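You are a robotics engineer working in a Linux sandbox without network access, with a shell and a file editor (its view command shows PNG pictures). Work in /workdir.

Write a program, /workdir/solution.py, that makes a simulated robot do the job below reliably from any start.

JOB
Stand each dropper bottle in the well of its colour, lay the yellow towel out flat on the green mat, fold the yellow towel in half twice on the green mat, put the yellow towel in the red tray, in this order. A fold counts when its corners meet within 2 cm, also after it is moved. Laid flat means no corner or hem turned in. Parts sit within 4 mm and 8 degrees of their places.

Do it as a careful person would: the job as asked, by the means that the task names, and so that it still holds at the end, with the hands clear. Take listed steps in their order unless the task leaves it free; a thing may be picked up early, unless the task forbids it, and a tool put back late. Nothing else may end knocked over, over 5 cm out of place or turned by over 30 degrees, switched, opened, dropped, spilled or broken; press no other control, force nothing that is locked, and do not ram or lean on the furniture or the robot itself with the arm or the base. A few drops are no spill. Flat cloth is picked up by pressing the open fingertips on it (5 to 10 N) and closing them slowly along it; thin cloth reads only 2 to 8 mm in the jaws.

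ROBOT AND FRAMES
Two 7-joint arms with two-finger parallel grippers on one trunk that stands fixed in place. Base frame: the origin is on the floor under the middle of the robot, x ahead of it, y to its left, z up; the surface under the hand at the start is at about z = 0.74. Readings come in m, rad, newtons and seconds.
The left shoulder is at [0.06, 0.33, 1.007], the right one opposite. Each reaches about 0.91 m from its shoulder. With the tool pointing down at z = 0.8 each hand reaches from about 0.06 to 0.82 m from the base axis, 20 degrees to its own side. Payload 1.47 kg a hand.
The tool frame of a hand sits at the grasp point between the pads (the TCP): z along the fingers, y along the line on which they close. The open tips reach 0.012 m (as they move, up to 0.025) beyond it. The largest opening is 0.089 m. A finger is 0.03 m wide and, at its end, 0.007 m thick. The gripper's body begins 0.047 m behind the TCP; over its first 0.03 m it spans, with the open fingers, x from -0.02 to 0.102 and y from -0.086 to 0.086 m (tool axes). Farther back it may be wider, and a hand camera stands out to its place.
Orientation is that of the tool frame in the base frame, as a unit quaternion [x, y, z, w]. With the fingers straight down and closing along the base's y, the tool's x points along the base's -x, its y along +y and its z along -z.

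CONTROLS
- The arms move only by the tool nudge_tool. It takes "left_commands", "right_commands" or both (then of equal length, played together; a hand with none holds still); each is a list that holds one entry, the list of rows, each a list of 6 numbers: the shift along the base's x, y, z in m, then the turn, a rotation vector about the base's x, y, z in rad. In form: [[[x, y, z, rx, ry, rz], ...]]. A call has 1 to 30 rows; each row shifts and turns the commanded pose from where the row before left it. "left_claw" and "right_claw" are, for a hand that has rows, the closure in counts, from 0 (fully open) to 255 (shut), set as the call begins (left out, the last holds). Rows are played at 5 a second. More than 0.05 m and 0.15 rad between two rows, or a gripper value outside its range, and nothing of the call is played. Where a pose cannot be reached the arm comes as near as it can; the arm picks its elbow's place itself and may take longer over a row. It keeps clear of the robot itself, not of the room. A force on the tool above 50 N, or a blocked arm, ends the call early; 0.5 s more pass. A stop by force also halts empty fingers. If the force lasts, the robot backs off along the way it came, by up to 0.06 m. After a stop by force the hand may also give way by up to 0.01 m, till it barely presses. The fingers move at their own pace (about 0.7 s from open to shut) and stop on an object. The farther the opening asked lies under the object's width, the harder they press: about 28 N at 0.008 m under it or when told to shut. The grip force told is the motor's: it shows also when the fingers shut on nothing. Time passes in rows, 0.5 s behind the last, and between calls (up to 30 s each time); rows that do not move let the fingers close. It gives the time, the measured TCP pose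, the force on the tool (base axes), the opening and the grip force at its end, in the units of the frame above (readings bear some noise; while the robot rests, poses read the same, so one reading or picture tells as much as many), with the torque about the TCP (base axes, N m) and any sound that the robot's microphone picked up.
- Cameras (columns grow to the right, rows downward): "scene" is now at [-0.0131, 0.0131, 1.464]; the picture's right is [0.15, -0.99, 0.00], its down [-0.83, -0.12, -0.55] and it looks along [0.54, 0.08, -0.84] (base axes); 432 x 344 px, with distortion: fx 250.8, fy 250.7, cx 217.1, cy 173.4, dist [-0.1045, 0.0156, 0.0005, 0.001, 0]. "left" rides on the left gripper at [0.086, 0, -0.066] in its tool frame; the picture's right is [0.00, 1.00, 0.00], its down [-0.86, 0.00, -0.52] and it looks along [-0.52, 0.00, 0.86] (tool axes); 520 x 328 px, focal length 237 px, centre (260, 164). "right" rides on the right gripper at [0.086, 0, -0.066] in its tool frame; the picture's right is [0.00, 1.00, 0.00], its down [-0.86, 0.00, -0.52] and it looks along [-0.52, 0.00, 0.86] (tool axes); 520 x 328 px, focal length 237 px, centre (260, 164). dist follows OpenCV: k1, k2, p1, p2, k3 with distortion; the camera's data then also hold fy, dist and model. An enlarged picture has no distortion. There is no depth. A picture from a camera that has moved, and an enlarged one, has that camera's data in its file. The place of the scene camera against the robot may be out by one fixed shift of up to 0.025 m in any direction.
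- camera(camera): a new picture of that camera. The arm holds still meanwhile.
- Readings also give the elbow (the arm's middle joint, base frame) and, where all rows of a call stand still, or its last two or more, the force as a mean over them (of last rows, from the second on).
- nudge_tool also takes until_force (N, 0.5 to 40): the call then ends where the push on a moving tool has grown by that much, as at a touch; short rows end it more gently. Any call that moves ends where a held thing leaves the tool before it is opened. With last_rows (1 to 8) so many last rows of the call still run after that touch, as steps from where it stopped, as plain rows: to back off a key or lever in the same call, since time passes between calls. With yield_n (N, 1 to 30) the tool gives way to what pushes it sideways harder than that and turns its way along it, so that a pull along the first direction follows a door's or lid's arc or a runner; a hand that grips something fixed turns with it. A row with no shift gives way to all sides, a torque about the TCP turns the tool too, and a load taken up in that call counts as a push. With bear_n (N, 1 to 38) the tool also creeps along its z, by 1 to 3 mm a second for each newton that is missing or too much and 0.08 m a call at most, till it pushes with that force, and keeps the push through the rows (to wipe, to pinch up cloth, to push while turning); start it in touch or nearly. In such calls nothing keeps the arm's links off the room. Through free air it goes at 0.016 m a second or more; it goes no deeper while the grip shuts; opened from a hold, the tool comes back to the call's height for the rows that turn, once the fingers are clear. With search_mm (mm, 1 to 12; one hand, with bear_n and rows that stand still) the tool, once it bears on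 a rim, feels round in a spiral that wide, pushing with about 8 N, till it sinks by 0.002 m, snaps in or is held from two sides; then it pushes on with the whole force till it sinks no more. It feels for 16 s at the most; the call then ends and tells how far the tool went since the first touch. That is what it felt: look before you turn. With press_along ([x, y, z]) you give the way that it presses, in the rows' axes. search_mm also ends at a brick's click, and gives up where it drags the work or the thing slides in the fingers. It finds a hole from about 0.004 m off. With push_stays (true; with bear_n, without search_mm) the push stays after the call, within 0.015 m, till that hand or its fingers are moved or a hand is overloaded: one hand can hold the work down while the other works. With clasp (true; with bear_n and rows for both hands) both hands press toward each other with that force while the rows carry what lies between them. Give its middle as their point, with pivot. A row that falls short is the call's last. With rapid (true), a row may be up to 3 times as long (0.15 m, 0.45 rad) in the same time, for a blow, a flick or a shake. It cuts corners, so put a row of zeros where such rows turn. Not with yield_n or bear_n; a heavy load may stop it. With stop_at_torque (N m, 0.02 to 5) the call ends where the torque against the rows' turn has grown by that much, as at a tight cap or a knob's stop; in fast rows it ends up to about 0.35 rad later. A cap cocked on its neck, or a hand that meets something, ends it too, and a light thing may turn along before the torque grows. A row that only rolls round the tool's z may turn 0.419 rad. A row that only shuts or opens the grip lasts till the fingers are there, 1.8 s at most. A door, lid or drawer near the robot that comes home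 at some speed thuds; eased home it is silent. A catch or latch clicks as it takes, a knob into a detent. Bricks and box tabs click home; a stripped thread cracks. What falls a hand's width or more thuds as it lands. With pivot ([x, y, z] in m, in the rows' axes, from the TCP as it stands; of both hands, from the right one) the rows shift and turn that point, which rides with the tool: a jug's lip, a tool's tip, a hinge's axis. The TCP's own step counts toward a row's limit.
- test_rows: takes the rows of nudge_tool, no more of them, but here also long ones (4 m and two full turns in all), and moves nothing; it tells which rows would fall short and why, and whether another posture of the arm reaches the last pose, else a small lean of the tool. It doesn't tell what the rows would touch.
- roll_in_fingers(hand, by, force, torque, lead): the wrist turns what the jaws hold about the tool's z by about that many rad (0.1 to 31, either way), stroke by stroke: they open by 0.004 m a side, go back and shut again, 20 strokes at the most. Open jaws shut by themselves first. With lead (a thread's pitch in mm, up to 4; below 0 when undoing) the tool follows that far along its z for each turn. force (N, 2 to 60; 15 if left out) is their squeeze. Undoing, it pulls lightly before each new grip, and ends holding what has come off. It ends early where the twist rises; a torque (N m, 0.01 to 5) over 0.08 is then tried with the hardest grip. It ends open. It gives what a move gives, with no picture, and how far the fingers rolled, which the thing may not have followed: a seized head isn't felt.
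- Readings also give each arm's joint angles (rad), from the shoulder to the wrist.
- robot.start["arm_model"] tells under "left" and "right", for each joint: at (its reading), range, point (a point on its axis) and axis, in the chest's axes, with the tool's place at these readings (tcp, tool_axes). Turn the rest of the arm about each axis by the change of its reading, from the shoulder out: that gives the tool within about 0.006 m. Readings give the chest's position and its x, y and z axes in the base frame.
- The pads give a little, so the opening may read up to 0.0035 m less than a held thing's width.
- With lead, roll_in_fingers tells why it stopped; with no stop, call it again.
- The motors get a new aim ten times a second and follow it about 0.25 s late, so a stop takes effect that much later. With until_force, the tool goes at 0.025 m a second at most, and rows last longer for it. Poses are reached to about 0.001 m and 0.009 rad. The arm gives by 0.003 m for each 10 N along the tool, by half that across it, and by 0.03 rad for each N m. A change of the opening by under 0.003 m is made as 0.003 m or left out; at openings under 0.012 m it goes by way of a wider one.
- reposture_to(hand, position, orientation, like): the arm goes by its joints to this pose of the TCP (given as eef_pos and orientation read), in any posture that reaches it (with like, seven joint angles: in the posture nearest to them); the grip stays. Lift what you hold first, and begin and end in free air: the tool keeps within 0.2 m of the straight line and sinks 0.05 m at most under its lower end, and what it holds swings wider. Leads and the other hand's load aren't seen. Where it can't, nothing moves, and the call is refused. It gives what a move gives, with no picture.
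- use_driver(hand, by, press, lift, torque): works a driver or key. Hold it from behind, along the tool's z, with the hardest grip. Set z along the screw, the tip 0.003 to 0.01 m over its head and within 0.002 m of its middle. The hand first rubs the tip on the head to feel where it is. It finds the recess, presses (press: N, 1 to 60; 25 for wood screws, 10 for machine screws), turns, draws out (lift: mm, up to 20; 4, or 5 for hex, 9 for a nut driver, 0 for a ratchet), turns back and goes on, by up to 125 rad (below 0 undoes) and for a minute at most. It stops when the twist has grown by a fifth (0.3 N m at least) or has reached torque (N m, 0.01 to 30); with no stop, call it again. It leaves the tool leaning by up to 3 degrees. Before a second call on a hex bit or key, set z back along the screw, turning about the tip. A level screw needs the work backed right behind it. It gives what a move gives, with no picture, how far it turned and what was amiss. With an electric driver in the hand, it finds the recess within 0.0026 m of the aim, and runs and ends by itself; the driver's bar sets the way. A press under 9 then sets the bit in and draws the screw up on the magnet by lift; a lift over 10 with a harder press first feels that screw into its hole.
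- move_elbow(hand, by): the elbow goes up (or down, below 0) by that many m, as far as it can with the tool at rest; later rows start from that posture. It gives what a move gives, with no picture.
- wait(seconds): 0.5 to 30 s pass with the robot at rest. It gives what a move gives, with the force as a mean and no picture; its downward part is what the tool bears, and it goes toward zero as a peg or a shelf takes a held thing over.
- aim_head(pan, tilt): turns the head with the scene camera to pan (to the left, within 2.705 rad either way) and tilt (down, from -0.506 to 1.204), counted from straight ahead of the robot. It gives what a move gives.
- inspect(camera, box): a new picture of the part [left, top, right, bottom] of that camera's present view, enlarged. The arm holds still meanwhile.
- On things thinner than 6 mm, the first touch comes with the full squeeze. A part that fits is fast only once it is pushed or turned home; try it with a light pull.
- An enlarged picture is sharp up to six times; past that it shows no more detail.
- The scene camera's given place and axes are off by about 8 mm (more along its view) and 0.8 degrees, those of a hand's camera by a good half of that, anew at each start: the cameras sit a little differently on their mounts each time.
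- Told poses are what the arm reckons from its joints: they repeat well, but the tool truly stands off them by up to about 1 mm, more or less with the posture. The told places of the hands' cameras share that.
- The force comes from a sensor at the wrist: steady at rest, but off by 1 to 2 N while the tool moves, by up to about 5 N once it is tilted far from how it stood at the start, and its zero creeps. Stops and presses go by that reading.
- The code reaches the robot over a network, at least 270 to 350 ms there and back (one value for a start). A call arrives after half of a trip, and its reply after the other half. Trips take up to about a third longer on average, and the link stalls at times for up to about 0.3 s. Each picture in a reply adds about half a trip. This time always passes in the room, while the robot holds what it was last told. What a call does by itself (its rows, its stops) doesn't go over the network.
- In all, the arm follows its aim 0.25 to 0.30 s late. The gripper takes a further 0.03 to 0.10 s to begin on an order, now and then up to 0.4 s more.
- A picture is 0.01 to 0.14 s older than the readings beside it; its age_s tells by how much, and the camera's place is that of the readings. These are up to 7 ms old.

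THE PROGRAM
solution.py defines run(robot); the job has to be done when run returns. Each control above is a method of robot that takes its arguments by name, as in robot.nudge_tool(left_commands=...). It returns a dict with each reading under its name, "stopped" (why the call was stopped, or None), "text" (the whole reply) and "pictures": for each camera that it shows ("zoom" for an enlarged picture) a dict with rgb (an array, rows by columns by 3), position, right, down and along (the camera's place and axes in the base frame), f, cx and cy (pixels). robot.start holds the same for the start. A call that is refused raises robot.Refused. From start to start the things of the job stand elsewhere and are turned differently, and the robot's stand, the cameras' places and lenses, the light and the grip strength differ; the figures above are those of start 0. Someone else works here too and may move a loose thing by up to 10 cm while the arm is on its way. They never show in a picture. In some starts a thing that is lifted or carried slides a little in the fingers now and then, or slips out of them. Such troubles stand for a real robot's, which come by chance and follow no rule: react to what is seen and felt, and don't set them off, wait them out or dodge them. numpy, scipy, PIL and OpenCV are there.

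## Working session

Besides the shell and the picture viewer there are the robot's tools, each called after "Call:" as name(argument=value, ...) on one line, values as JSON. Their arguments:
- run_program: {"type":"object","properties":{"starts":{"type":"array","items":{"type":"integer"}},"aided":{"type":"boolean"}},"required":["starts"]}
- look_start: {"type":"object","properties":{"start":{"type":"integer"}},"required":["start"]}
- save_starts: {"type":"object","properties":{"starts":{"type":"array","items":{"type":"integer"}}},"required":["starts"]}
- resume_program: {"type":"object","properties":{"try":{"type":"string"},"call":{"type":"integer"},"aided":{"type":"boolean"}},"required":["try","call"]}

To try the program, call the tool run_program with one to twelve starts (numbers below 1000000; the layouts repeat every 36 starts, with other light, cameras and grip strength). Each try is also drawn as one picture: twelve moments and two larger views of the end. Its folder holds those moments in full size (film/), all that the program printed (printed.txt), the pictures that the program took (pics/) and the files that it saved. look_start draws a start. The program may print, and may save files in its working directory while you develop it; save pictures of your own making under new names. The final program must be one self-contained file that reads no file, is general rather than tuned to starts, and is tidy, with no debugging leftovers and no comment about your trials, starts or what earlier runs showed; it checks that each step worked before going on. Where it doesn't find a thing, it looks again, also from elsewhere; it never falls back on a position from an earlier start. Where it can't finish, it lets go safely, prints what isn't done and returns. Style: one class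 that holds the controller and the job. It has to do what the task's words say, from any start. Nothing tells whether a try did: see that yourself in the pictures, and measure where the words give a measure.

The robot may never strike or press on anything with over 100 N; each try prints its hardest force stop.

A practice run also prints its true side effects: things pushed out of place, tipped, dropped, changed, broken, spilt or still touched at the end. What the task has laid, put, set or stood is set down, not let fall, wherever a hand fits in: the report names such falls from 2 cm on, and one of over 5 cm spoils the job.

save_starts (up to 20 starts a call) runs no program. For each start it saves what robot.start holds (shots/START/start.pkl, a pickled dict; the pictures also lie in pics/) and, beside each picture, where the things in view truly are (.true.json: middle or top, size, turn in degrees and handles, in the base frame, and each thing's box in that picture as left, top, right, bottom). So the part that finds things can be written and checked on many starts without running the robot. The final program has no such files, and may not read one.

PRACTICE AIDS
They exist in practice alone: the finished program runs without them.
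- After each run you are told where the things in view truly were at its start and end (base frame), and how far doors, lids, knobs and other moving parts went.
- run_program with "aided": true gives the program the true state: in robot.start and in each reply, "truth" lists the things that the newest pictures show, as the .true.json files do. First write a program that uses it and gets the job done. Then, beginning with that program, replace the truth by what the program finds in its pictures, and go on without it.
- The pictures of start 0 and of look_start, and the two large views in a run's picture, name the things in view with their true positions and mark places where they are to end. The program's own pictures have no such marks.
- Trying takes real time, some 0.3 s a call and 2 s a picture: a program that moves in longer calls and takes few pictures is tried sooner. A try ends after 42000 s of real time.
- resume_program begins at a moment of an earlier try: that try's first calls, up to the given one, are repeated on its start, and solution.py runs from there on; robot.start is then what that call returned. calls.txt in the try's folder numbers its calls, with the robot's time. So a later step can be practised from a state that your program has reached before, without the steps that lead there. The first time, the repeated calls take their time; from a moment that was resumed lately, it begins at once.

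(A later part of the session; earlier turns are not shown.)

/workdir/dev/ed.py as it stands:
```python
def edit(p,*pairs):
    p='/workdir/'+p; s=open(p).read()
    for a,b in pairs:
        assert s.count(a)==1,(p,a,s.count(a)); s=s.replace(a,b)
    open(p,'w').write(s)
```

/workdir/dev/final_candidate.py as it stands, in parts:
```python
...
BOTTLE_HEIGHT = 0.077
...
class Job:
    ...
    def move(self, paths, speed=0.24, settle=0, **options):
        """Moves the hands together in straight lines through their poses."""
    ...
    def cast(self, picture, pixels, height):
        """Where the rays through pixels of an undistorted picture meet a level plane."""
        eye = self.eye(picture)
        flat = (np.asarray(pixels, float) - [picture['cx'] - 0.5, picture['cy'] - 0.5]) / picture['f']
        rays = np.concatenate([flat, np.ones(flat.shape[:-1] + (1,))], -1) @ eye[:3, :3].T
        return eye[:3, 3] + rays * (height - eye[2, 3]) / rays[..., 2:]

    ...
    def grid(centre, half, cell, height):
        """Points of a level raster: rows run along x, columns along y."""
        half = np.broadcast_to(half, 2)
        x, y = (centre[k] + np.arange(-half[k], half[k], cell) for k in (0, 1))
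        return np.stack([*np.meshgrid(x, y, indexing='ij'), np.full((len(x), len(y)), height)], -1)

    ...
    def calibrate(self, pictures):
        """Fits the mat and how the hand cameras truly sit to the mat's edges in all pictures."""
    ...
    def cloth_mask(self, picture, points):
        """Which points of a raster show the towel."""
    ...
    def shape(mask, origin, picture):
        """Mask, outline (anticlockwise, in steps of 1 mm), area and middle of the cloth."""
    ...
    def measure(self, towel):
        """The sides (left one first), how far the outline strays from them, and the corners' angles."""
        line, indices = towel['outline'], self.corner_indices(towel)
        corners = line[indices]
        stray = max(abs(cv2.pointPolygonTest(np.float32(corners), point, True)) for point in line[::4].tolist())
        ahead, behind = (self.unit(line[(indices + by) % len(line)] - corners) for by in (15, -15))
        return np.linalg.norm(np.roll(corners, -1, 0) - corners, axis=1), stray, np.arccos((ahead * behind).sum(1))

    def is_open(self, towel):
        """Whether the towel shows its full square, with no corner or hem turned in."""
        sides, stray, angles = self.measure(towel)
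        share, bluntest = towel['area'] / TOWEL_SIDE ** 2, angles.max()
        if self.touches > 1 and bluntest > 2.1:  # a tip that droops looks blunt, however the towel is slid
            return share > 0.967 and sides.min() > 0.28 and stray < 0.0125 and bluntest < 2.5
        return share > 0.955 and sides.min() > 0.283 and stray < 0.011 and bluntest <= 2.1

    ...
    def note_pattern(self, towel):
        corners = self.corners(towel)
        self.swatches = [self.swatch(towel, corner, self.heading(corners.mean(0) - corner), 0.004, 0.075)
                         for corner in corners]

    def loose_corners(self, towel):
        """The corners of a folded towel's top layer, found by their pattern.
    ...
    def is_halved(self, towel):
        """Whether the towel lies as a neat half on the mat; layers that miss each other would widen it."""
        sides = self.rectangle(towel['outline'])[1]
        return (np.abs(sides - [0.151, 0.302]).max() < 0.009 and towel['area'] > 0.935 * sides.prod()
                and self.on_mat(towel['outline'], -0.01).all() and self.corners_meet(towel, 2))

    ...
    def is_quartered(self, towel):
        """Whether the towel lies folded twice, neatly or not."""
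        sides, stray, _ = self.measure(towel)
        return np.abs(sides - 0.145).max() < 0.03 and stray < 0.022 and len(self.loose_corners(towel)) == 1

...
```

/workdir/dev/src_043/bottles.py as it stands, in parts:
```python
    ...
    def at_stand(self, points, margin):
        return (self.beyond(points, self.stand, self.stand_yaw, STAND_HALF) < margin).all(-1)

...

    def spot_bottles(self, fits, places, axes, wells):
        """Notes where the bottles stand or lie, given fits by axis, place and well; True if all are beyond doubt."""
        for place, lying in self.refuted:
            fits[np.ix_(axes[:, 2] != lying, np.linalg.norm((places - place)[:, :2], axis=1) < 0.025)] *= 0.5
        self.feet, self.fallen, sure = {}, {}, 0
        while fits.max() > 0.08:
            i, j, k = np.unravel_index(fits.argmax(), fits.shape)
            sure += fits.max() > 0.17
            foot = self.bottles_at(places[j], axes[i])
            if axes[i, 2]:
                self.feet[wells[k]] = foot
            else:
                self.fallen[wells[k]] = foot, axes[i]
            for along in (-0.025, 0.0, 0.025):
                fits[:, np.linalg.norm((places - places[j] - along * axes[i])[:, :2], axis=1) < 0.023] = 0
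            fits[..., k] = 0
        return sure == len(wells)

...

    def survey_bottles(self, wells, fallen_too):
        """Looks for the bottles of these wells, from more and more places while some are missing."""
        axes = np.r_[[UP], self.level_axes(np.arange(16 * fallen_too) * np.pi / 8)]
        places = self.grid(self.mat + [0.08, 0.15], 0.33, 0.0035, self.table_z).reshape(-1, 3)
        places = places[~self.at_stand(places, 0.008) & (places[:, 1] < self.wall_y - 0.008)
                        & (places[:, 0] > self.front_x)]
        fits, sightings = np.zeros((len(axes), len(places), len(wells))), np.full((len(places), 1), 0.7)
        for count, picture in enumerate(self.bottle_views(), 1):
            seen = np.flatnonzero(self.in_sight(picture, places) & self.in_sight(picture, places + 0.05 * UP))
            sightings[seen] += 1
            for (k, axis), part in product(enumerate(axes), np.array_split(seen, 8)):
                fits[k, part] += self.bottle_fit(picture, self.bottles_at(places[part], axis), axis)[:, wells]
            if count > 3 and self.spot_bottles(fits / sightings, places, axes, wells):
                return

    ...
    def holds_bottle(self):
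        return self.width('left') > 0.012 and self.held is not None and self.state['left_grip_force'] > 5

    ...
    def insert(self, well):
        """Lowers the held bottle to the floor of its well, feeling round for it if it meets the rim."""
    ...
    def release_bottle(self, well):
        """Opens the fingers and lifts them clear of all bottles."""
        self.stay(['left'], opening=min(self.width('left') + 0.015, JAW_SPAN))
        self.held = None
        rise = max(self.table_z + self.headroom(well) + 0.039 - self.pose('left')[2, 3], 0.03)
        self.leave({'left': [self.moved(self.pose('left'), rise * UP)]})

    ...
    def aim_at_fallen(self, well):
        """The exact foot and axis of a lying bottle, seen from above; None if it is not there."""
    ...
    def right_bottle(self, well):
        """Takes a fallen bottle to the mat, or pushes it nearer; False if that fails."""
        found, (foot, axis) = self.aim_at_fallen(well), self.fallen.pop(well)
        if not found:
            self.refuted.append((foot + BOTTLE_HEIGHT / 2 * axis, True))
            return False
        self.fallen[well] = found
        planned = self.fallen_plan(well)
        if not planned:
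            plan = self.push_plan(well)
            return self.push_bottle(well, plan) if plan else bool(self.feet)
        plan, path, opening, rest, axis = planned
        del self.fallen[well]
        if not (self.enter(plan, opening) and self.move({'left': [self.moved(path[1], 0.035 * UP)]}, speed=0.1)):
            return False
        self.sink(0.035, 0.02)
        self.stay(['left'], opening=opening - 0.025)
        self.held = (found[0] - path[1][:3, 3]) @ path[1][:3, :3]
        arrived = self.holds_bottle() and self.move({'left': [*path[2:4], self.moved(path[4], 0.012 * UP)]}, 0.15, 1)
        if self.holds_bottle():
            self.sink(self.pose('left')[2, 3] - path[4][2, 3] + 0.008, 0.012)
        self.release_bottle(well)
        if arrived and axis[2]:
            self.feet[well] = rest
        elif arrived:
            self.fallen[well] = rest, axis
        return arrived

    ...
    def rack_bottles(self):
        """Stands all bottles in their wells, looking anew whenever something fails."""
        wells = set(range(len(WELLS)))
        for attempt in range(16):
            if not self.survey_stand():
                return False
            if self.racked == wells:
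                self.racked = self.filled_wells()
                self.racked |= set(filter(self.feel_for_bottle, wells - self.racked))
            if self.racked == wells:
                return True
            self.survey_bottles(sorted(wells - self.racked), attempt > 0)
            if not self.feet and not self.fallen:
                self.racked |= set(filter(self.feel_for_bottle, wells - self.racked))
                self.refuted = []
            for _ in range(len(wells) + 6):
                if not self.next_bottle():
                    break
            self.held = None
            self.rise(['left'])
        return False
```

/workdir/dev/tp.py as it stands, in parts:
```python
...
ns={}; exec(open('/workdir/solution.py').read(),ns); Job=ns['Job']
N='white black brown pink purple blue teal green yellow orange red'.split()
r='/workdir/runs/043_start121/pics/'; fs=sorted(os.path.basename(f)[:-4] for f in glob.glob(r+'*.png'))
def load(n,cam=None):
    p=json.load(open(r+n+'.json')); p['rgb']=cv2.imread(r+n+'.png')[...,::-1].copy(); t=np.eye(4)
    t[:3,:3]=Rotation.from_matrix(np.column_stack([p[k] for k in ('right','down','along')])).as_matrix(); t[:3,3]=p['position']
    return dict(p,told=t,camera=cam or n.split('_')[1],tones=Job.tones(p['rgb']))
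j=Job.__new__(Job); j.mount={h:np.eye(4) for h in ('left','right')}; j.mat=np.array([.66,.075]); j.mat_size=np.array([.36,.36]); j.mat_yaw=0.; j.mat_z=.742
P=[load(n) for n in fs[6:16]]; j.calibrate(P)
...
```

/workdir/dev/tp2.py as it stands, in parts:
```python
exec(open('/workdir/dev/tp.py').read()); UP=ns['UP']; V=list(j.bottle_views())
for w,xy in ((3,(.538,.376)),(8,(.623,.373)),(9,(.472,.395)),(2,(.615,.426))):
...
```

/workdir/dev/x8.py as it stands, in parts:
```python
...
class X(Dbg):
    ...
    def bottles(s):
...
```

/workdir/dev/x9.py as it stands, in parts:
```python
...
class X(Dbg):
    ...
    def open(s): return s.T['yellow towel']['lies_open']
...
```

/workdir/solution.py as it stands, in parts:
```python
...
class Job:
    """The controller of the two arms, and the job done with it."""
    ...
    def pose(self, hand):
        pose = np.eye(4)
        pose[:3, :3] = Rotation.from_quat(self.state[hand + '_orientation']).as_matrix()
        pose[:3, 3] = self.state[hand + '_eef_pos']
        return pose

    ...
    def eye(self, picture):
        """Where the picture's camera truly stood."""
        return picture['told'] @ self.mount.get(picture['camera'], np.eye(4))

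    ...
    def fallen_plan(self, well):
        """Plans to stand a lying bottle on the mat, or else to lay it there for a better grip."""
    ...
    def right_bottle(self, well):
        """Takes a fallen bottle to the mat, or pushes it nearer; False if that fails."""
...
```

```bash
cd /workdir; cp -r src dev/src_after043; python3 - <<'EOF'
import sys; sys.path.insert(0,'dev')
from ed import edit
edit('src/bottles.py',
("def spot_bottles(self, fits, places, axes, wells):","def spot_bottles(self, fits, places, axes, wells, least):"),
("""        for place, lying in self.refuted:
            fits[np.ix_(axes[:, 2] != lying, np.linalg.norm((places - place)[:, :2], axis=1) < 0.025)] *= 0.5
""","""        fits[1:, places[:, 0] < self.front_x + 0.025] *= 0.5  # the table's edge looks like a lying bottle's flank
        for place, lying in self.refuted:
            fits[np.ix_(axes[:, 2] != lying, np.linalg.norm((places - place)[:, :2], axis=1) < 0.025)] *= 0.5
            fits[1:] *= 0.85 if lying else 1
"""),
("while fits.max() > 0.08:","while fits.max() > least:"),
("def survey_bottles(self, wells, fallen_too):","def survey_bottles(self, wells, fallen_too, least):"),
("fits / sightings, places, axes, wells):","fits / sightings, places, axes, wells, least):"),
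("for attempt in range(16):","for attempt in range(24):"),
("self.survey_bottles(sorted(wells - self.racked), attempt > 0)","self.survey_bottles(sorted(wells - self.racked), attempt > 0, 0.04 if attempt % 3 == 2 else 0.08)"),
("""            self.refuted.append((foot + BOTTLE_HEIGHT / 2 * axis, True))
            return False
""","""            self.refuted.append((middle, True))
            return bool(self.feet)
"""),
("""self.aim_at_fallen(well), self.fallen.pop(well)
""","""self.aim_at_fallen(well), self.fallen.pop(well)
        middle = foot + BOTTLE_HEIGHT / 2 * axis
"""),
("""        self.held = (found[0] - path[1][:3, 3]) @ path[1][:3, :3]
""","""        self.held = (found[0] - path[1][:3, 3]) @ path[1][:3, :3]
        if not self.holds_bottle():
            self.refuted.append((middle, True))
            self.release_bottle(well)
            return bool(self.feet)
"""),
("arrived = self.holds_bottle() and self.move(","arrived = self.move("),
("or pushes it nearer; False if that fails.","or pushes it nearer; False if it is time to look anew."))
EOF
python3 dev/build.py; cat > dev/tp3.py <<'EOF'
exec(open('/workdir/dev/tp.py').read())
for least in (0.08,0.04):
    j.refuted=[(np.array([.871,-.094,.74]),True)] if least<.05 else []
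    j.survey_bottles([2,3,5,6,8,9,10],True,least); print({N[w]:np.round(f[:2],3).tolist() for w,f in j.feet.items() if w in(3,8)},len(j.feet),'LYING',{N[w]:np.round((f+.0385*a)[:2],3).tolist() for w,(f,a) in j.fallen.items()})
EOF
cat > dev/tq.py <<'EOF'
import sys; k=sys.argv[1]; mat=[float(v) for v in sys.argv[2:4]]; first=int(sys.argv[4])
exec(open('/workdir/dev/tp.py').read().split('P=[load')[0].replace('start121','start'+k).replace('[.66,.075]',str(mat)))
s=[n for n in fs if n[:3]>'002' and 'scene' not in n and 'zoom' not in n][:10]; j.calibrate([load(n) for n in s]); j.boxes={'stand':(np.r_[j.mat+[.12,.275],.74],0.,ns['STAND_HALF'],.12)}
j.touches=2; j.swatches=[]; out=[]
for n in fs:
    if 'zoom' not in n or int(n[:3])<=first: continue
    p=load(n,'right'); c=j.cast(p,[p['rgb'].shape[1]/2,p['rgb'].shape[0]/2],.744)[:2]; pts=j.grid(c,[.3,.42],.001,.744); j.wood=None
    t=j.shape(j.cloth_mask(p,pts),pts[0,0],p); o=str(round(t['area']/.0009))
    if j.is_open(t): o+='O'; j.note_pattern(t)
    elif t['area']>.085: sd,st,an=j.measure(t); o+='(%d,%d,%.1f)'%(sd.min()*1000,st*1000,an.max())
    elif j.swatches and last[-1] in 'O]' and t['area']<.05: o+=('H' if j.is_halved(t) else 'Q' if j.is_quartered(t) else '')+str([round(c['gap']*1000) for c in j.loose_corners(t)]).replace(' ','')
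    out.append(o); last=o
print(k,' '.join(out))
EOF
(timeout 200 python3 dev/tp3.py 2>&1 | tail -2 | cut -c1-250) & for a in "112 .66 .125 261" "113 .41 .025 283" "120 .51 .025 257" "123 .51 .025 279" "124 .61 .075 256" "126 .71 .025 432" "128 .61 .075 400" "131 .66 .025 264" "133 .61 .025 244" "135 .56 .075 255"; do (timeout 200 python3 dev/tq.py $a 2>&1 | tail -1 | cut -c1-420) & done; wait
```

```text
IndexError: index -1 is out of bounds for axis 0 with size 0
IndexError: index -1 is out of bounds for axis 0 with size 0
IndexError: index -1 is out of bounds for axis 0 with size 0
IndexError: index -1 is out of bounds for axis 0 with size 0
IndexError: index -1 is out of bounds for axis 0 with size 0
IndexError: index -1 is out of bounds for axis 0 with size 0
IndexError: index -1 is out of bounds for axis 0 with size 0
IndexError: index -1 is out of bounds for axis 0 with size 0
IndexError: index -1 is out of bounds for axis 0 with size 0
126 20 29 35 38 43 39 50 80 87 88 88 77 72 60 74 39 51
{} 5 LYING {'pink': [0.871, -0.094]}
{'pink': [0.535, 0.375], 'yellow': [0.626, 0.371]} 7 LYING {}
```

```bash
cd /workdir; timeout 100 python3 dev/tq.py 135 .56 .075 255 2>&1 | grep -vE '^\s*[\^~]+$' | tail -7 | cut -c1-170
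```

```text
                       quantiles=q,
    ...<2 lines>...
                       out=out,
                       weights=wgt)
    slices_having_nans = np.isnan(arr[-1, ...])
IndexError: index -1 is out of bounds for axis 0 with size 0
```

```bash
cd /workdir; sed -i 's/; j.wood=None$//; s/^j.touches=2;/j.wood=None; j.touches=2;/' dev/tq.py; for a in "112 .66 .125 261" "113 .41 .025 283" "120 .51 .025 257" "123 .51 .025 279" "124 .61 .075 256" "128 .61 .075 400" "131 .66 .025 264" "133 .61 .025 244" "135 .56 .075 255"; do (timeout 200 python3 dev/tq.py $a 2>&1 | tail -1 | cut -c1-420) & done; wait
```

```text
128 17 27 31 30 82 94 95(284,8,2.0) 49 26 26 26 26 25 25 24 27 29 47 43 44
131 20 20 20 21 19 28 20 26 56 29 14 22 40 31 38 68 85 93 93 96(282,5,2.1) 96(283,4,2.1)
112 20 35 60 51 51 62 52 31 46 83 91 91 94 97O 94 97O 95(285,11,1.9) 97O 94 97O 90 96(281,9,2.5) 95(284,12,2.2) 94 98O 95(285,11,1.9) 98O 95(282,10,2.0) 98O 95(283,10,2.0) 98O 82 84 93 97(267,17,2.4) 97(269,17,2.5)
133 16 35 64 59 78 89 96O 96(274,4,1.9) 98O 97O 49H[4,2] 26Q[5] 26Q[9] 25Q[6]
135 18 27 38 52 79 95(253,12,2.1) 98O 99O 50H[9,4] 26Q[13] 26Q[13] 26Q[9]
123 17 26 46 76 88 91 97(271,15,2.1) 97(271,17,2.8) 95(276,17,2.8) 95(256,14,2.7) 98(278,13,2.6) 98(278,12,2.6) 97(279,13,2.6) 83 86 91 97O 98O 50H[9,4] 26Q[16] 26[] 19[] 27[] 52[4] 88 96(257,32,2.7)
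120 17 31 76 76 93 99O 50H[4,3] 28[91] 24[] 18[] 25[] 31[] 33[] 30[] 33[] 59 51 73 55
113 18 19 23 26 34 76 84 82 94 96O 94 80 90 78 91 91 97O 98O 50H[10,4] 26Q[20] 26Q[22] 26Q[20] 26Q[21] 26Q[21] 26Q[22]
124 24 24 27 25 25 33 30 36 52 47 77 90 90 96(281,8,2.4) 96(281,7,2.4) 97O 49H[7,5] 26Q[15] 26Q[18] 25Q[17] 26Q[19] 26Q[15] 26Q[16] 22[] 19[]
```

```bash
cd /workdir && python3 -c "import solution; print('ok', hasattr(solution,'run'))" && wc -l solution.py && grep -n "TIME_LIMIT" solution.py && grep -n "^class \|^def \|^import \|^from " solution.py && grep -nE "open\(|imread|imwrite|pickle|truth|np\.load|np\.save" solution.py | head
```

```text
ok True
2048 solution.py
14:TIME_LIMIT = 38000                           # s after which no further go at the towel is begun
85:        self.deadline = time.monotonic() + TIME_LIMIT
2:import time
3:from itertools import combinations, product
5:import cv2
6:import numpy as np
7:from scipy import ndimage
8:from scipy.optimize import least_squares, minimize
9:from scipy.spatial.distance import cdist
10:from scipy.spatial.transform import Rotation
80:class Job:
2047:def run(robot):
1393:    def is_open(self, towel):
1678:        if not self.is_open(towel):
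1699:        if not (way and not self.is_open(towel) and self.draw_on(towel, way)
1700:                or towel['area'] > 0.082 and self.touches < (5 if self.is_open(towel) else 2) and self.touch_up(towel)
1707:        return self.is_open(towel) and self.on_mat(towel['outline'], 0.004).all()
```

```bash
cd /workdir && ls -d */ | head -30; ls -dt tries/* 2>/dev/null | head -15; grep -n "deadline" solution.py; sed -n 1985,2048p solution.py; diff -ru dev/src_after043 src | head -150
```

```text
dev/
pics/
runs/
shots/
src/
src_before_edits/
start0/
85:        self.deadline = time.monotonic() + TIME_LIMIT
2025:            if not action or time.monotonic() > self.deadline:
        return self.tray

    def awaits_tray(self, towel):
        return self.is_quartered(towel) and not self.in_tray(towel['middle'])

    def is_stowed(self, towel):
        return self.is_quartered(towel) and self.in_tray(towel['outline'], -0.003) and self.corners_meet(towel, 1)

    # ---------------------------------------------------------------- the job

    def next_go(self, towel):
        """Counts a step that the towel shows done, and gives the action that suits it; None once all are done.

        A towel that suits none of a step's actions, or has had enough goes at it, is spread anew.
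        """
        goals = {1: self.lies_flat, 2: self.is_halved, 3: self.is_folded, 4: self.is_stowed}
        actions = {2: [(self.lies_flat, self.fold_once)],
                   3: [(self.is_halved, self.fold_again), (self.is_quartered, self.even_out)],
                   4: [(self.awaits_tray, self.stow)]}
        if goals[self.done](towel):
            self.done, self.goes = self.done + 1, 0
        if self.done == len(STEPS):
            return None
        for suits, action in actions.get(self.done, []):
            if self.goes < 6 and suits(towel):
                self.goes += 1
                return action
        if self.done > 1:
            self.done, self.used, self.widest = 1, [], 0.0
        return self.flatten

    def treat_towel(self):
        """Works on the towel, looking at it after each go."""
        self.boxes['stand'] = (self.stand, self.stand_yaw, STAND_HALF, STAND_HEIGHT)
        self.clutter = 0.03
        self.park('left')
        self.find_tray()
        towel = self.find_towel(self.mat + [-0.08, -0.27])
        while towel:
            action = self.next_go(towel)
            if not action or time.monotonic() > self.deadline:
                return
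            self.park('right')
            towel = self.find_towel(action(towel))

    def work(self):
        """Does the job's steps in their order, and reports those that are not done."""
        try:
            if (self.survey() or self.survey()) and self.rack_bottles():
                self.done = 1
                self.treat_towel()
        except Exception as error:
            print('Stopped by', repr(error))
            if self.holds_bottle():
                self.set_bottle_down(len(WELLS) - 1)
            self.give_up(HANDS)
        for hand in HANDS:
            self.park(hand)
        for step in STEPS[self.done:]:
            print('Not done:', step)


def run(robot):
    Job(robot).work()
diff -ru dev/src_after043/bottles.py src/bottles.py
--- dev/src_after043/bottles.py	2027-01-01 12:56:35.916898466 +0000
+++ src/bottles.py	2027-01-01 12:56:35.939786561 +0000
@@ -115,12 +115,14 @@
     def level_axes(self, angles):
         return np.c_[self.towards(np.asarray(angles)).T, np.zeros(len(angles))]
 
-    def spot_bottles(self, fits, places, axes, wells):
+    def spot_bottles(self, fits, places, axes, wells, least):
         """Notes where the bottles stand or lie, given fits by axis, place and well; True if all are beyond doubt."""
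+        fits[1:, places[:, 0] < self.front_x + 0.025] *= 0.5  # the table's edge looks like a lying bottle's flank
         for place, lying in self.refuted:
             fits[np.ix_(axes[:, 2] != lying, np.linalg.norm((places - place)[:, :2], axis=1) < 0.025)] *= 0.5
+            fits[1:] *= 0.85 if lying else 1
         self.feet, self.fallen, sure = {}, {}, 0
-        while fits.max() > 0.08:
+        while fits.max() > least:
             i, j, k = np.unravel_index(fits.argmax(), fits.shape)
             sure += fits.max() > 0.17
             foot = self.bottles_at(places[j], axes[i])
@@ -171,7 +173,7 @@
             if self.look_at('left', [*(self.mat + offset), self.table_z + 0.03], distance, *aims):
                 yield self.shoot('left')
 
-    def survey_bottles(self, wells, fallen_too):
+    def survey_bottles(self, wells, fallen_too, least):
         """Looks for the bottles of these wells, from more and more places while some are missing."""
         axes = np.r_[[UP], self.level_axes(np.arange(16 * fallen_too) * np.pi / 8)]
         places = self.grid(self.mat + [0.08, 0.15], 0.33, 0.0035, self.table_z).reshape(-1, 3)
@@ -183,7 +185,7 @@
             sightings[seen] += 1
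             for (k, axis), part in product(enumerate(axes), np.array_split(seen, 8)):
                 fits[k, part] += self.bottle_fit(picture, self.bottles_at(places[part], axis), axis)[:, wells]
-            if count > 3 and self.spot_bottles(fits / sightings, places, axes, wells):
+            if count > 3 and self.spot_bottles(fits / sightings, places, axes, wells, least):
                 return
 
     # ---------------------------------------------------- handling the bottles
@@ -483,11 +485,12 @@
         return True
 
     def right_bottle(self, well):
-        """Takes a fallen bottle to the mat, or pushes it nearer; False if that fails."""
+        """Takes a fallen bottle to the mat, or pushes it nearer; False if it is time to look anew."""
         found, (foot, axis) = self.aim_at_fallen(well), self.fallen.pop(well)
+        middle = foot + BOTTLE_HEIGHT / 2 * axis
         if not found:
-            self.refuted.append((foot + BOTTLE_HEIGHT / 2 * axis, True))
-            return False
+            self.refuted.append((middle, True))
+            return bool(self.feet)
         self.fallen[well] = found
         planned = self.fallen_plan(well)
         if not planned:
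@@ -500,7 +503,11 @@
         self.sink(0.035, 0.02)
         self.stay(['left'], opening=opening - 0.025)
         self.held = (found[0] - path[1][:3, 3]) @ path[1][:3, :3]
-        arrived = self.holds_bottle() and self.move({'left': [*path[2:4], self.moved(path[4], 0.012 * UP)]}, 0.15, 1)
+        if not self.holds_bottle():
+            self.refuted.append((middle, True))
+            self.release_bottle(well)
+            return bool(self.feet)
+        arrived = self.move({'left': [*path[2:4], self.moved(path[4], 0.012 * UP)]}, 0.15, 1)
         if self.holds_bottle():
             self.sink(self.pose('left')[2, 3] - path[4][2, 3] + 0.008, 0.012)
         self.release_bottle(well)
@@ -556,7 +563,7 @@
     def rack_bottles(self):
         """Stands all bottles in their wells, looking anew whenever something fails."""
         wells = set(range(len(WELLS)))
-        for attempt in range(16):
+        for attempt in range(24):
             if not self.survey_stand():
                 return False
             if self.racked == wells:
@@ -564,7 +571,7 @@
                 self.racked |= set(filter(self.feel_for_bottle, wells - self.racked))
             if self.racked == wells:
                 return True
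-            self.survey_bottles(sorted(wells - self.racked), attempt > 0)
+            self.survey_bottles(sorted(wells - self.racked), attempt > 0, 0.04 if attempt % 3 == 2 else 0.08)
             if not self.feet and not self.fallen:
                 self.racked |= set(filter(self.feel_for_bottle, wells - self.racked))
                 self.refuted = []
```

```bash
cd /workdir; ls -dt runs/* | head -14; d=$(ls -dt runs/* | head -1); ls $d | head -20; for t in $(ls -d runs/*043* runs/*043*/* 2>/dev/null); do if [ -f $t/calls.txt ]; then echo "== $t $(wc -l < $t/calls.txt) calls, $(ls $t/pics | grep -c png) pics"; ls -l --time-style=full-iso $t/pics/*.png | awk '{print $7}' | sort | sed -n '1p;$p'; fi; done
```

```text
runs/043_start128
runs/043_start124
runs/043_start120
runs/043_start126
runs/043_start112
runs/043_start123
runs/043_start131
runs/043_start113
runs/043_start135
runs/043_start133
runs/043_start121
runs/043_start118
runs/042_start2
runs/042_start0
calls.txt
film
film.png
pics
printed.txt
solution.py
== runs/043_start112 840 calls, 147 pics
00:00:00.000000000
00:00:00.000000000
== runs/043_start113 767 calls, 119 pics
00:00:00.000000000
00:00:00.000000000
== runs/043_start118 812 calls, 257 pics
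00:00:00.000000000
00:00:00.000000000
== runs/043_start120 708 calls, 102 pics
00:00:00.000000000
00:00:00.000000000
== runs/043_start121 754 calls, 256 pics
00:00:00.000000000
00:00:00.000000000
== runs/043_start123 787 calls, 123 pics
00:00:00.000000000
00:00:00.000000000
== runs/043_start124 725 calls, 115 pics
00:00:00.000000000
00:00:00.000000000
== runs/043_start126 809 calls, 137 pics
00:00:00.000000000
00:00:00.000000000
== runs/043_start128 783 calls, 138 pics
00:00:00.000000000
00:00:00.000000000
== runs/043_start131 656 calls, 107 pics
00:00:00.000000000
00:00:00.000000000
== runs/043_start133 486 calls, 96 pics
00:00:00.000000000
00:00:00.000000000
== runs/043_start135 481 calls, 91 pics
00:00:00.000000000
00:00:00.000000000
```

```bash
cd /workdir && cat runs/043_start121/printed.txt | head; head -5 runs/043_start133/calls.txt | cut -c1-200; tail -2 runs/043_start133/calls.txt | cut -c1-200; awk '{print $1,$2,$3,$4,$5}' runs/043_start121/calls.txt | cut -c1-60 | sed -n '1,260p' | awk 'NR%6==0'; tail -1 runs/043_start121/calls.txt | cut -c1-120; sed -n 560,590p src/bottles.py; grep -n "def call" -A22 solution.py | head -60; nproc
```

```text
Not done: standing the bottles in their wells
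Not done: laying the towel flat
Not done: the first fold
Not done: the second fold
Not done: putting the towel in the tray
1 0.2 s camera
2 0.6 s camera
3 2.7 s reposture_to
4 7.4 s nudge_tool
5 12.9 s nudge_tool
485 938.9 s inspect
486 943.2 s nudge_tool
6 11.5 s camera 
12 22.9 s camera 
18 36.6 s reposture_to 
24 45.9 s nudge_tool 
30 55.4 s nudge_tool 
36 62.8 s inspect 
42 74.0 s nudge_tool 
48 83.2 s nudge_tool 
54 93.3 s nudge_tool 
60 101.8 s camera 
66 111.1 s inspect 
72 119.5 s inspect 
78 129.7 s nudge_tool 
84 139.3 s camera 
90 153.0 s reposture_to 
96 165.5 s reposture_to 
102 180.5 s nudge_tool 
108 217.8 s reposture_to 
114 230.7 s nudge_tool 
120 243.5 s nudge_tool 
126 255.6 s reposture_to 
132 266.4 s nudge_tool 
138 277.9 s nudge_tool 
144 289.7 s camera 
150 305.9 s nudge_tool 
156 342.8 s nudge_tool 
162 349.9 s nudge_tool 
168 382.2 s nudge_tool 
174 391.3 s nudge_tool 
180 401.2 s nudge_tool 
186 434.5 s nudge_tool 
192 442.9 s nudge_tool 
198 474.4 s nudge_tool 
204 483.2 s inspect 
210 496.1 s nudge_tool 
216 508.3 s nudge_tool 
222 520.5 s nudge_tool 
228 534.9 s camera 
234 575.1 s nudge_tool 
240 589.5 s nudge_tool 
246 600.7 s inspect 
252 614.6 s nudge_tool 
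258 625.9 s camera 
754 1882.9 s nudge_tool
                filled.add(well)
        return filled

    def rack_bottles(self):
        """Stands all bottles in their wells, looking anew whenever something fails."""
        wells = set(range(len(WELLS)))
        for attempt in range(24):
            if not self.survey_stand():
                return False
            if self.racked == wells:
                self.racked = self.filled_wells()
                self.racked |= set(filter(self.feel_for_bottle, wells - self.racked))
            if self.racked == wells:
                return True
            self.survey_bottles(sorted(wells - self.racked), attempt > 0, 0.04 if attempt % 3 == 2 else 0.08)
            if not self.feet and not self.fallen:
                self.racked |= set(filter(self.feel_for_bottle, wells - self.racked))
                self.refuted = []
            for _ in range(len(wells) + 6):
                if not self.next_bottle():
                    break
            self.held = None
            self.rise(['left'])
        return False
402:    def call(self, control, **arguments):
403-        reply = getattr(self.robot, control)(**arguments)
404-        if 'left_eef_pos' in reply:
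405-            self.state = reply
406-        return reply
407-
408-    def reposture(self, hand, pose, posture):
409-        try:
410-            self.call('reposture_to', hand=hand, position=pose[:3, 3].tolist(), like=posture.tolist(),
411-                      orientation=Rotation.from_matrix(pose[:3, :3]).as_quat().tolist())
412-        except self.robot.Refused:
413-            return False
414-        return not self.state['stopped']
415-
416-    def play(self, rows, opening=None, **options):
417-        """Plays rows for one or both hands; False if a call was cut short."""
418-        for first in range(0, len(next(iter(rows.values()))), 30):
419-            arguments = dict(options)
420-            for hand in rows:
421-                arguments[hand + '_commands'] = [np.asarray(rows[hand][first:first + 30], float).tolist()]
422-                if opening is not None:
423-                    arguments[hand + '_claw'] = int(np.clip(round(255 * (1 - opening / JAW_SPAN)), 0, 255))
424-            reply = self.call('nudge_tool', **arguments)
2
```

```bash
cd /workdir && grep -n "def right_bottle" -A62 solution.py | cut -c1-140; cat > /tmp/branch_check.py <<'EOF'
import sys; sys.path.insert(0, '/workdir')
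import numpy as np, solution as S
from unittest.mock import MagicMock
def job(found, holds, feet):
    j = MagicMock()
    lying = (np.array([0.4, 0.1, 0.75]), np.array([1.0, 0, 0]))
    j.fallen, j.feet, j.refuted = {3: lying}, feet, []
    j.aim_at_fallen.return_value = lying if found else None
    j.holds_bottle.return_value = holds
    j.pose.return_value = np.eye(4)
    j.fallen_plan.return_value = PLAN
    return j
import inspect, re
line = [l.strip() for l in inspect.getsource(S.Job.right_bottle).splitlines() if '= planned' in l]
print(line)
names = line[0].split('=')[0].replace(' ', '').split(',')
PLAN = tuple([np.eye(4)] * 6 if n == 'path' else 0.05 if n == 'opening' else np.zeros(7) for n in names)
for found, holds in [(False, False), (True, False), (True, True)]:
    for feet in ({}, {1: np.zeros(3)}):
        j = job(found, holds, feet)
        print(found, holds, bool(feet), '->', bool(S.Job.right_bottle(j, 3)), 'refuted', len(j.refuted), 'left', list(j.fallen))
EOF
python3 /tmp/branch_check.py
```

```text
1187:    def right_bottle(self, well):
1188-        """Takes a fallen bottle to the mat, or pushes it nearer; False if it is time to look anew."""
1189-        found, (foot, axis) = self.aim_at_fallen(well), self.fallen.pop(well)
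1190-        middle = foot + BOTTLE_HEIGHT / 2 * axis
1191-        if not found:
1192-            self.refuted.append((middle, True))
1193-            return bool(self.feet)
1194-        self.fallen[well] = found
1195-        planned = self.fallen_plan(well)
1196-        if not planned:
1197-            plan = self.push_plan(well)
1198-            return self.push_bottle(well, plan) if plan else bool(self.feet)
1199-        plan, path, opening, rest, axis = planned
1200-        del self.fallen[well]
1201-        if not (self.enter(plan, opening) and self.move({'left': [self.moved(path[1], 0.035 * UP)]}, speed=0.1)):
1202-            return False
1203-        self.sink(0.035, 0.02)
1204-        self.stay(['left'], opening=opening - 0.025)
1205-        self.held = (found[0] - path[1][:3, 3]) @ path[1][:3, :3]
1206-        if not self.holds_bottle():
1207-            self.refuted.append((middle, True))
1208-            self.release_bottle(well)
1209-            return bool(self.feet)
1210-        arrived = self.move({'left': [*path[2:4], self.moved(path[4], 0.012 * UP)]}, 0.15, 1)
1211-        if self.holds_bottle():
1212-            self.sink(self.pose('left')[2, 3] - path[4][2, 3] + 0.008, 0.012)
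1213-        self.release_bottle(well)
1214-        if arrived and axis[2]:
1215-            self.feet[well] = rest
1216-        elif arrived:
1217-            self.fallen[well] = rest, axis
1218-        return arrived
1219-
1220-    def turn_of(self, well):
1221-        """Bottles between stand and wall go first, the wells on that side last: both keep room for the hand there."""
1222-        x, y, _ = self.feet[well] - self.stand
1223-        return WELLS[well] @ [0.6, 1, 0] - (x > -STAND_HALF[0] - 0.02 and y > 0)
1224-
1225-    def next_bottle(self):
1226-        """Takes up a fallen bottle or else racks a standing one; False if none is left or it fails."""
1227-        handy = [well for well in self.fallen if self.fallen_plan(well) or self.push_plan(well)]
1228-        for well in [] if handy else sorted(self.feet, key=self.turn_of):
1229-            plan = self.bottle_plan(well)
1230-            if plan:
1231-                return self.rack_bottle(well, plan)
1232-        return bool(self.fallen) and self.right_bottle(min(handy or self.fallen))
1233-
1234-    def feel_for_bottle(self, well):
1235-        """Whether the fingers find the cap of a bottle that stands in a well."""
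1236-        grips = [self.cap_pose(self.seats()[well], yaw, tilt) for yaw, tilt in product((0, 0.7, -0.7), (0, 0.25, 0.5))]
1237-        costs = self.squeeze(self.hand_room(grips, CAP_OPENING, well), 0.0015, 0.005)
1238-        plan = self.plan({'left': ([[self.moved(grip, 0.09 * UP), grip] for grip in grips], costs)})
1239-        if not (plan and self.enter(plan, CAP_OPENING) and self.shift(['left'], -0.05 * UP, speed=0.1)):
1240-            return False
1241-        if not self.sink(0.04, 0.025):
1242-            self.stay(['left'], opening=0.01)
1243-        found = 0.014 < self.width('left') < 0.02
1244-        self.release_bottle(well)
1245-        return found
1246-
1247-    def filled_wells(self):
1248-        """The wells over which the top of a bottle of their colour is seen."""
1249-        pictures = []
['plan, path, opening, rest, axis = planned']
False False False -> False refuted 1 left []
False False True -> True refuted 1 left []
True False False -> False refuted 1 left []
True False True -> True refuted 1 left []
True True False -> True refuted 0 left [3]
True True True -> True refuted 0 left [3]
```

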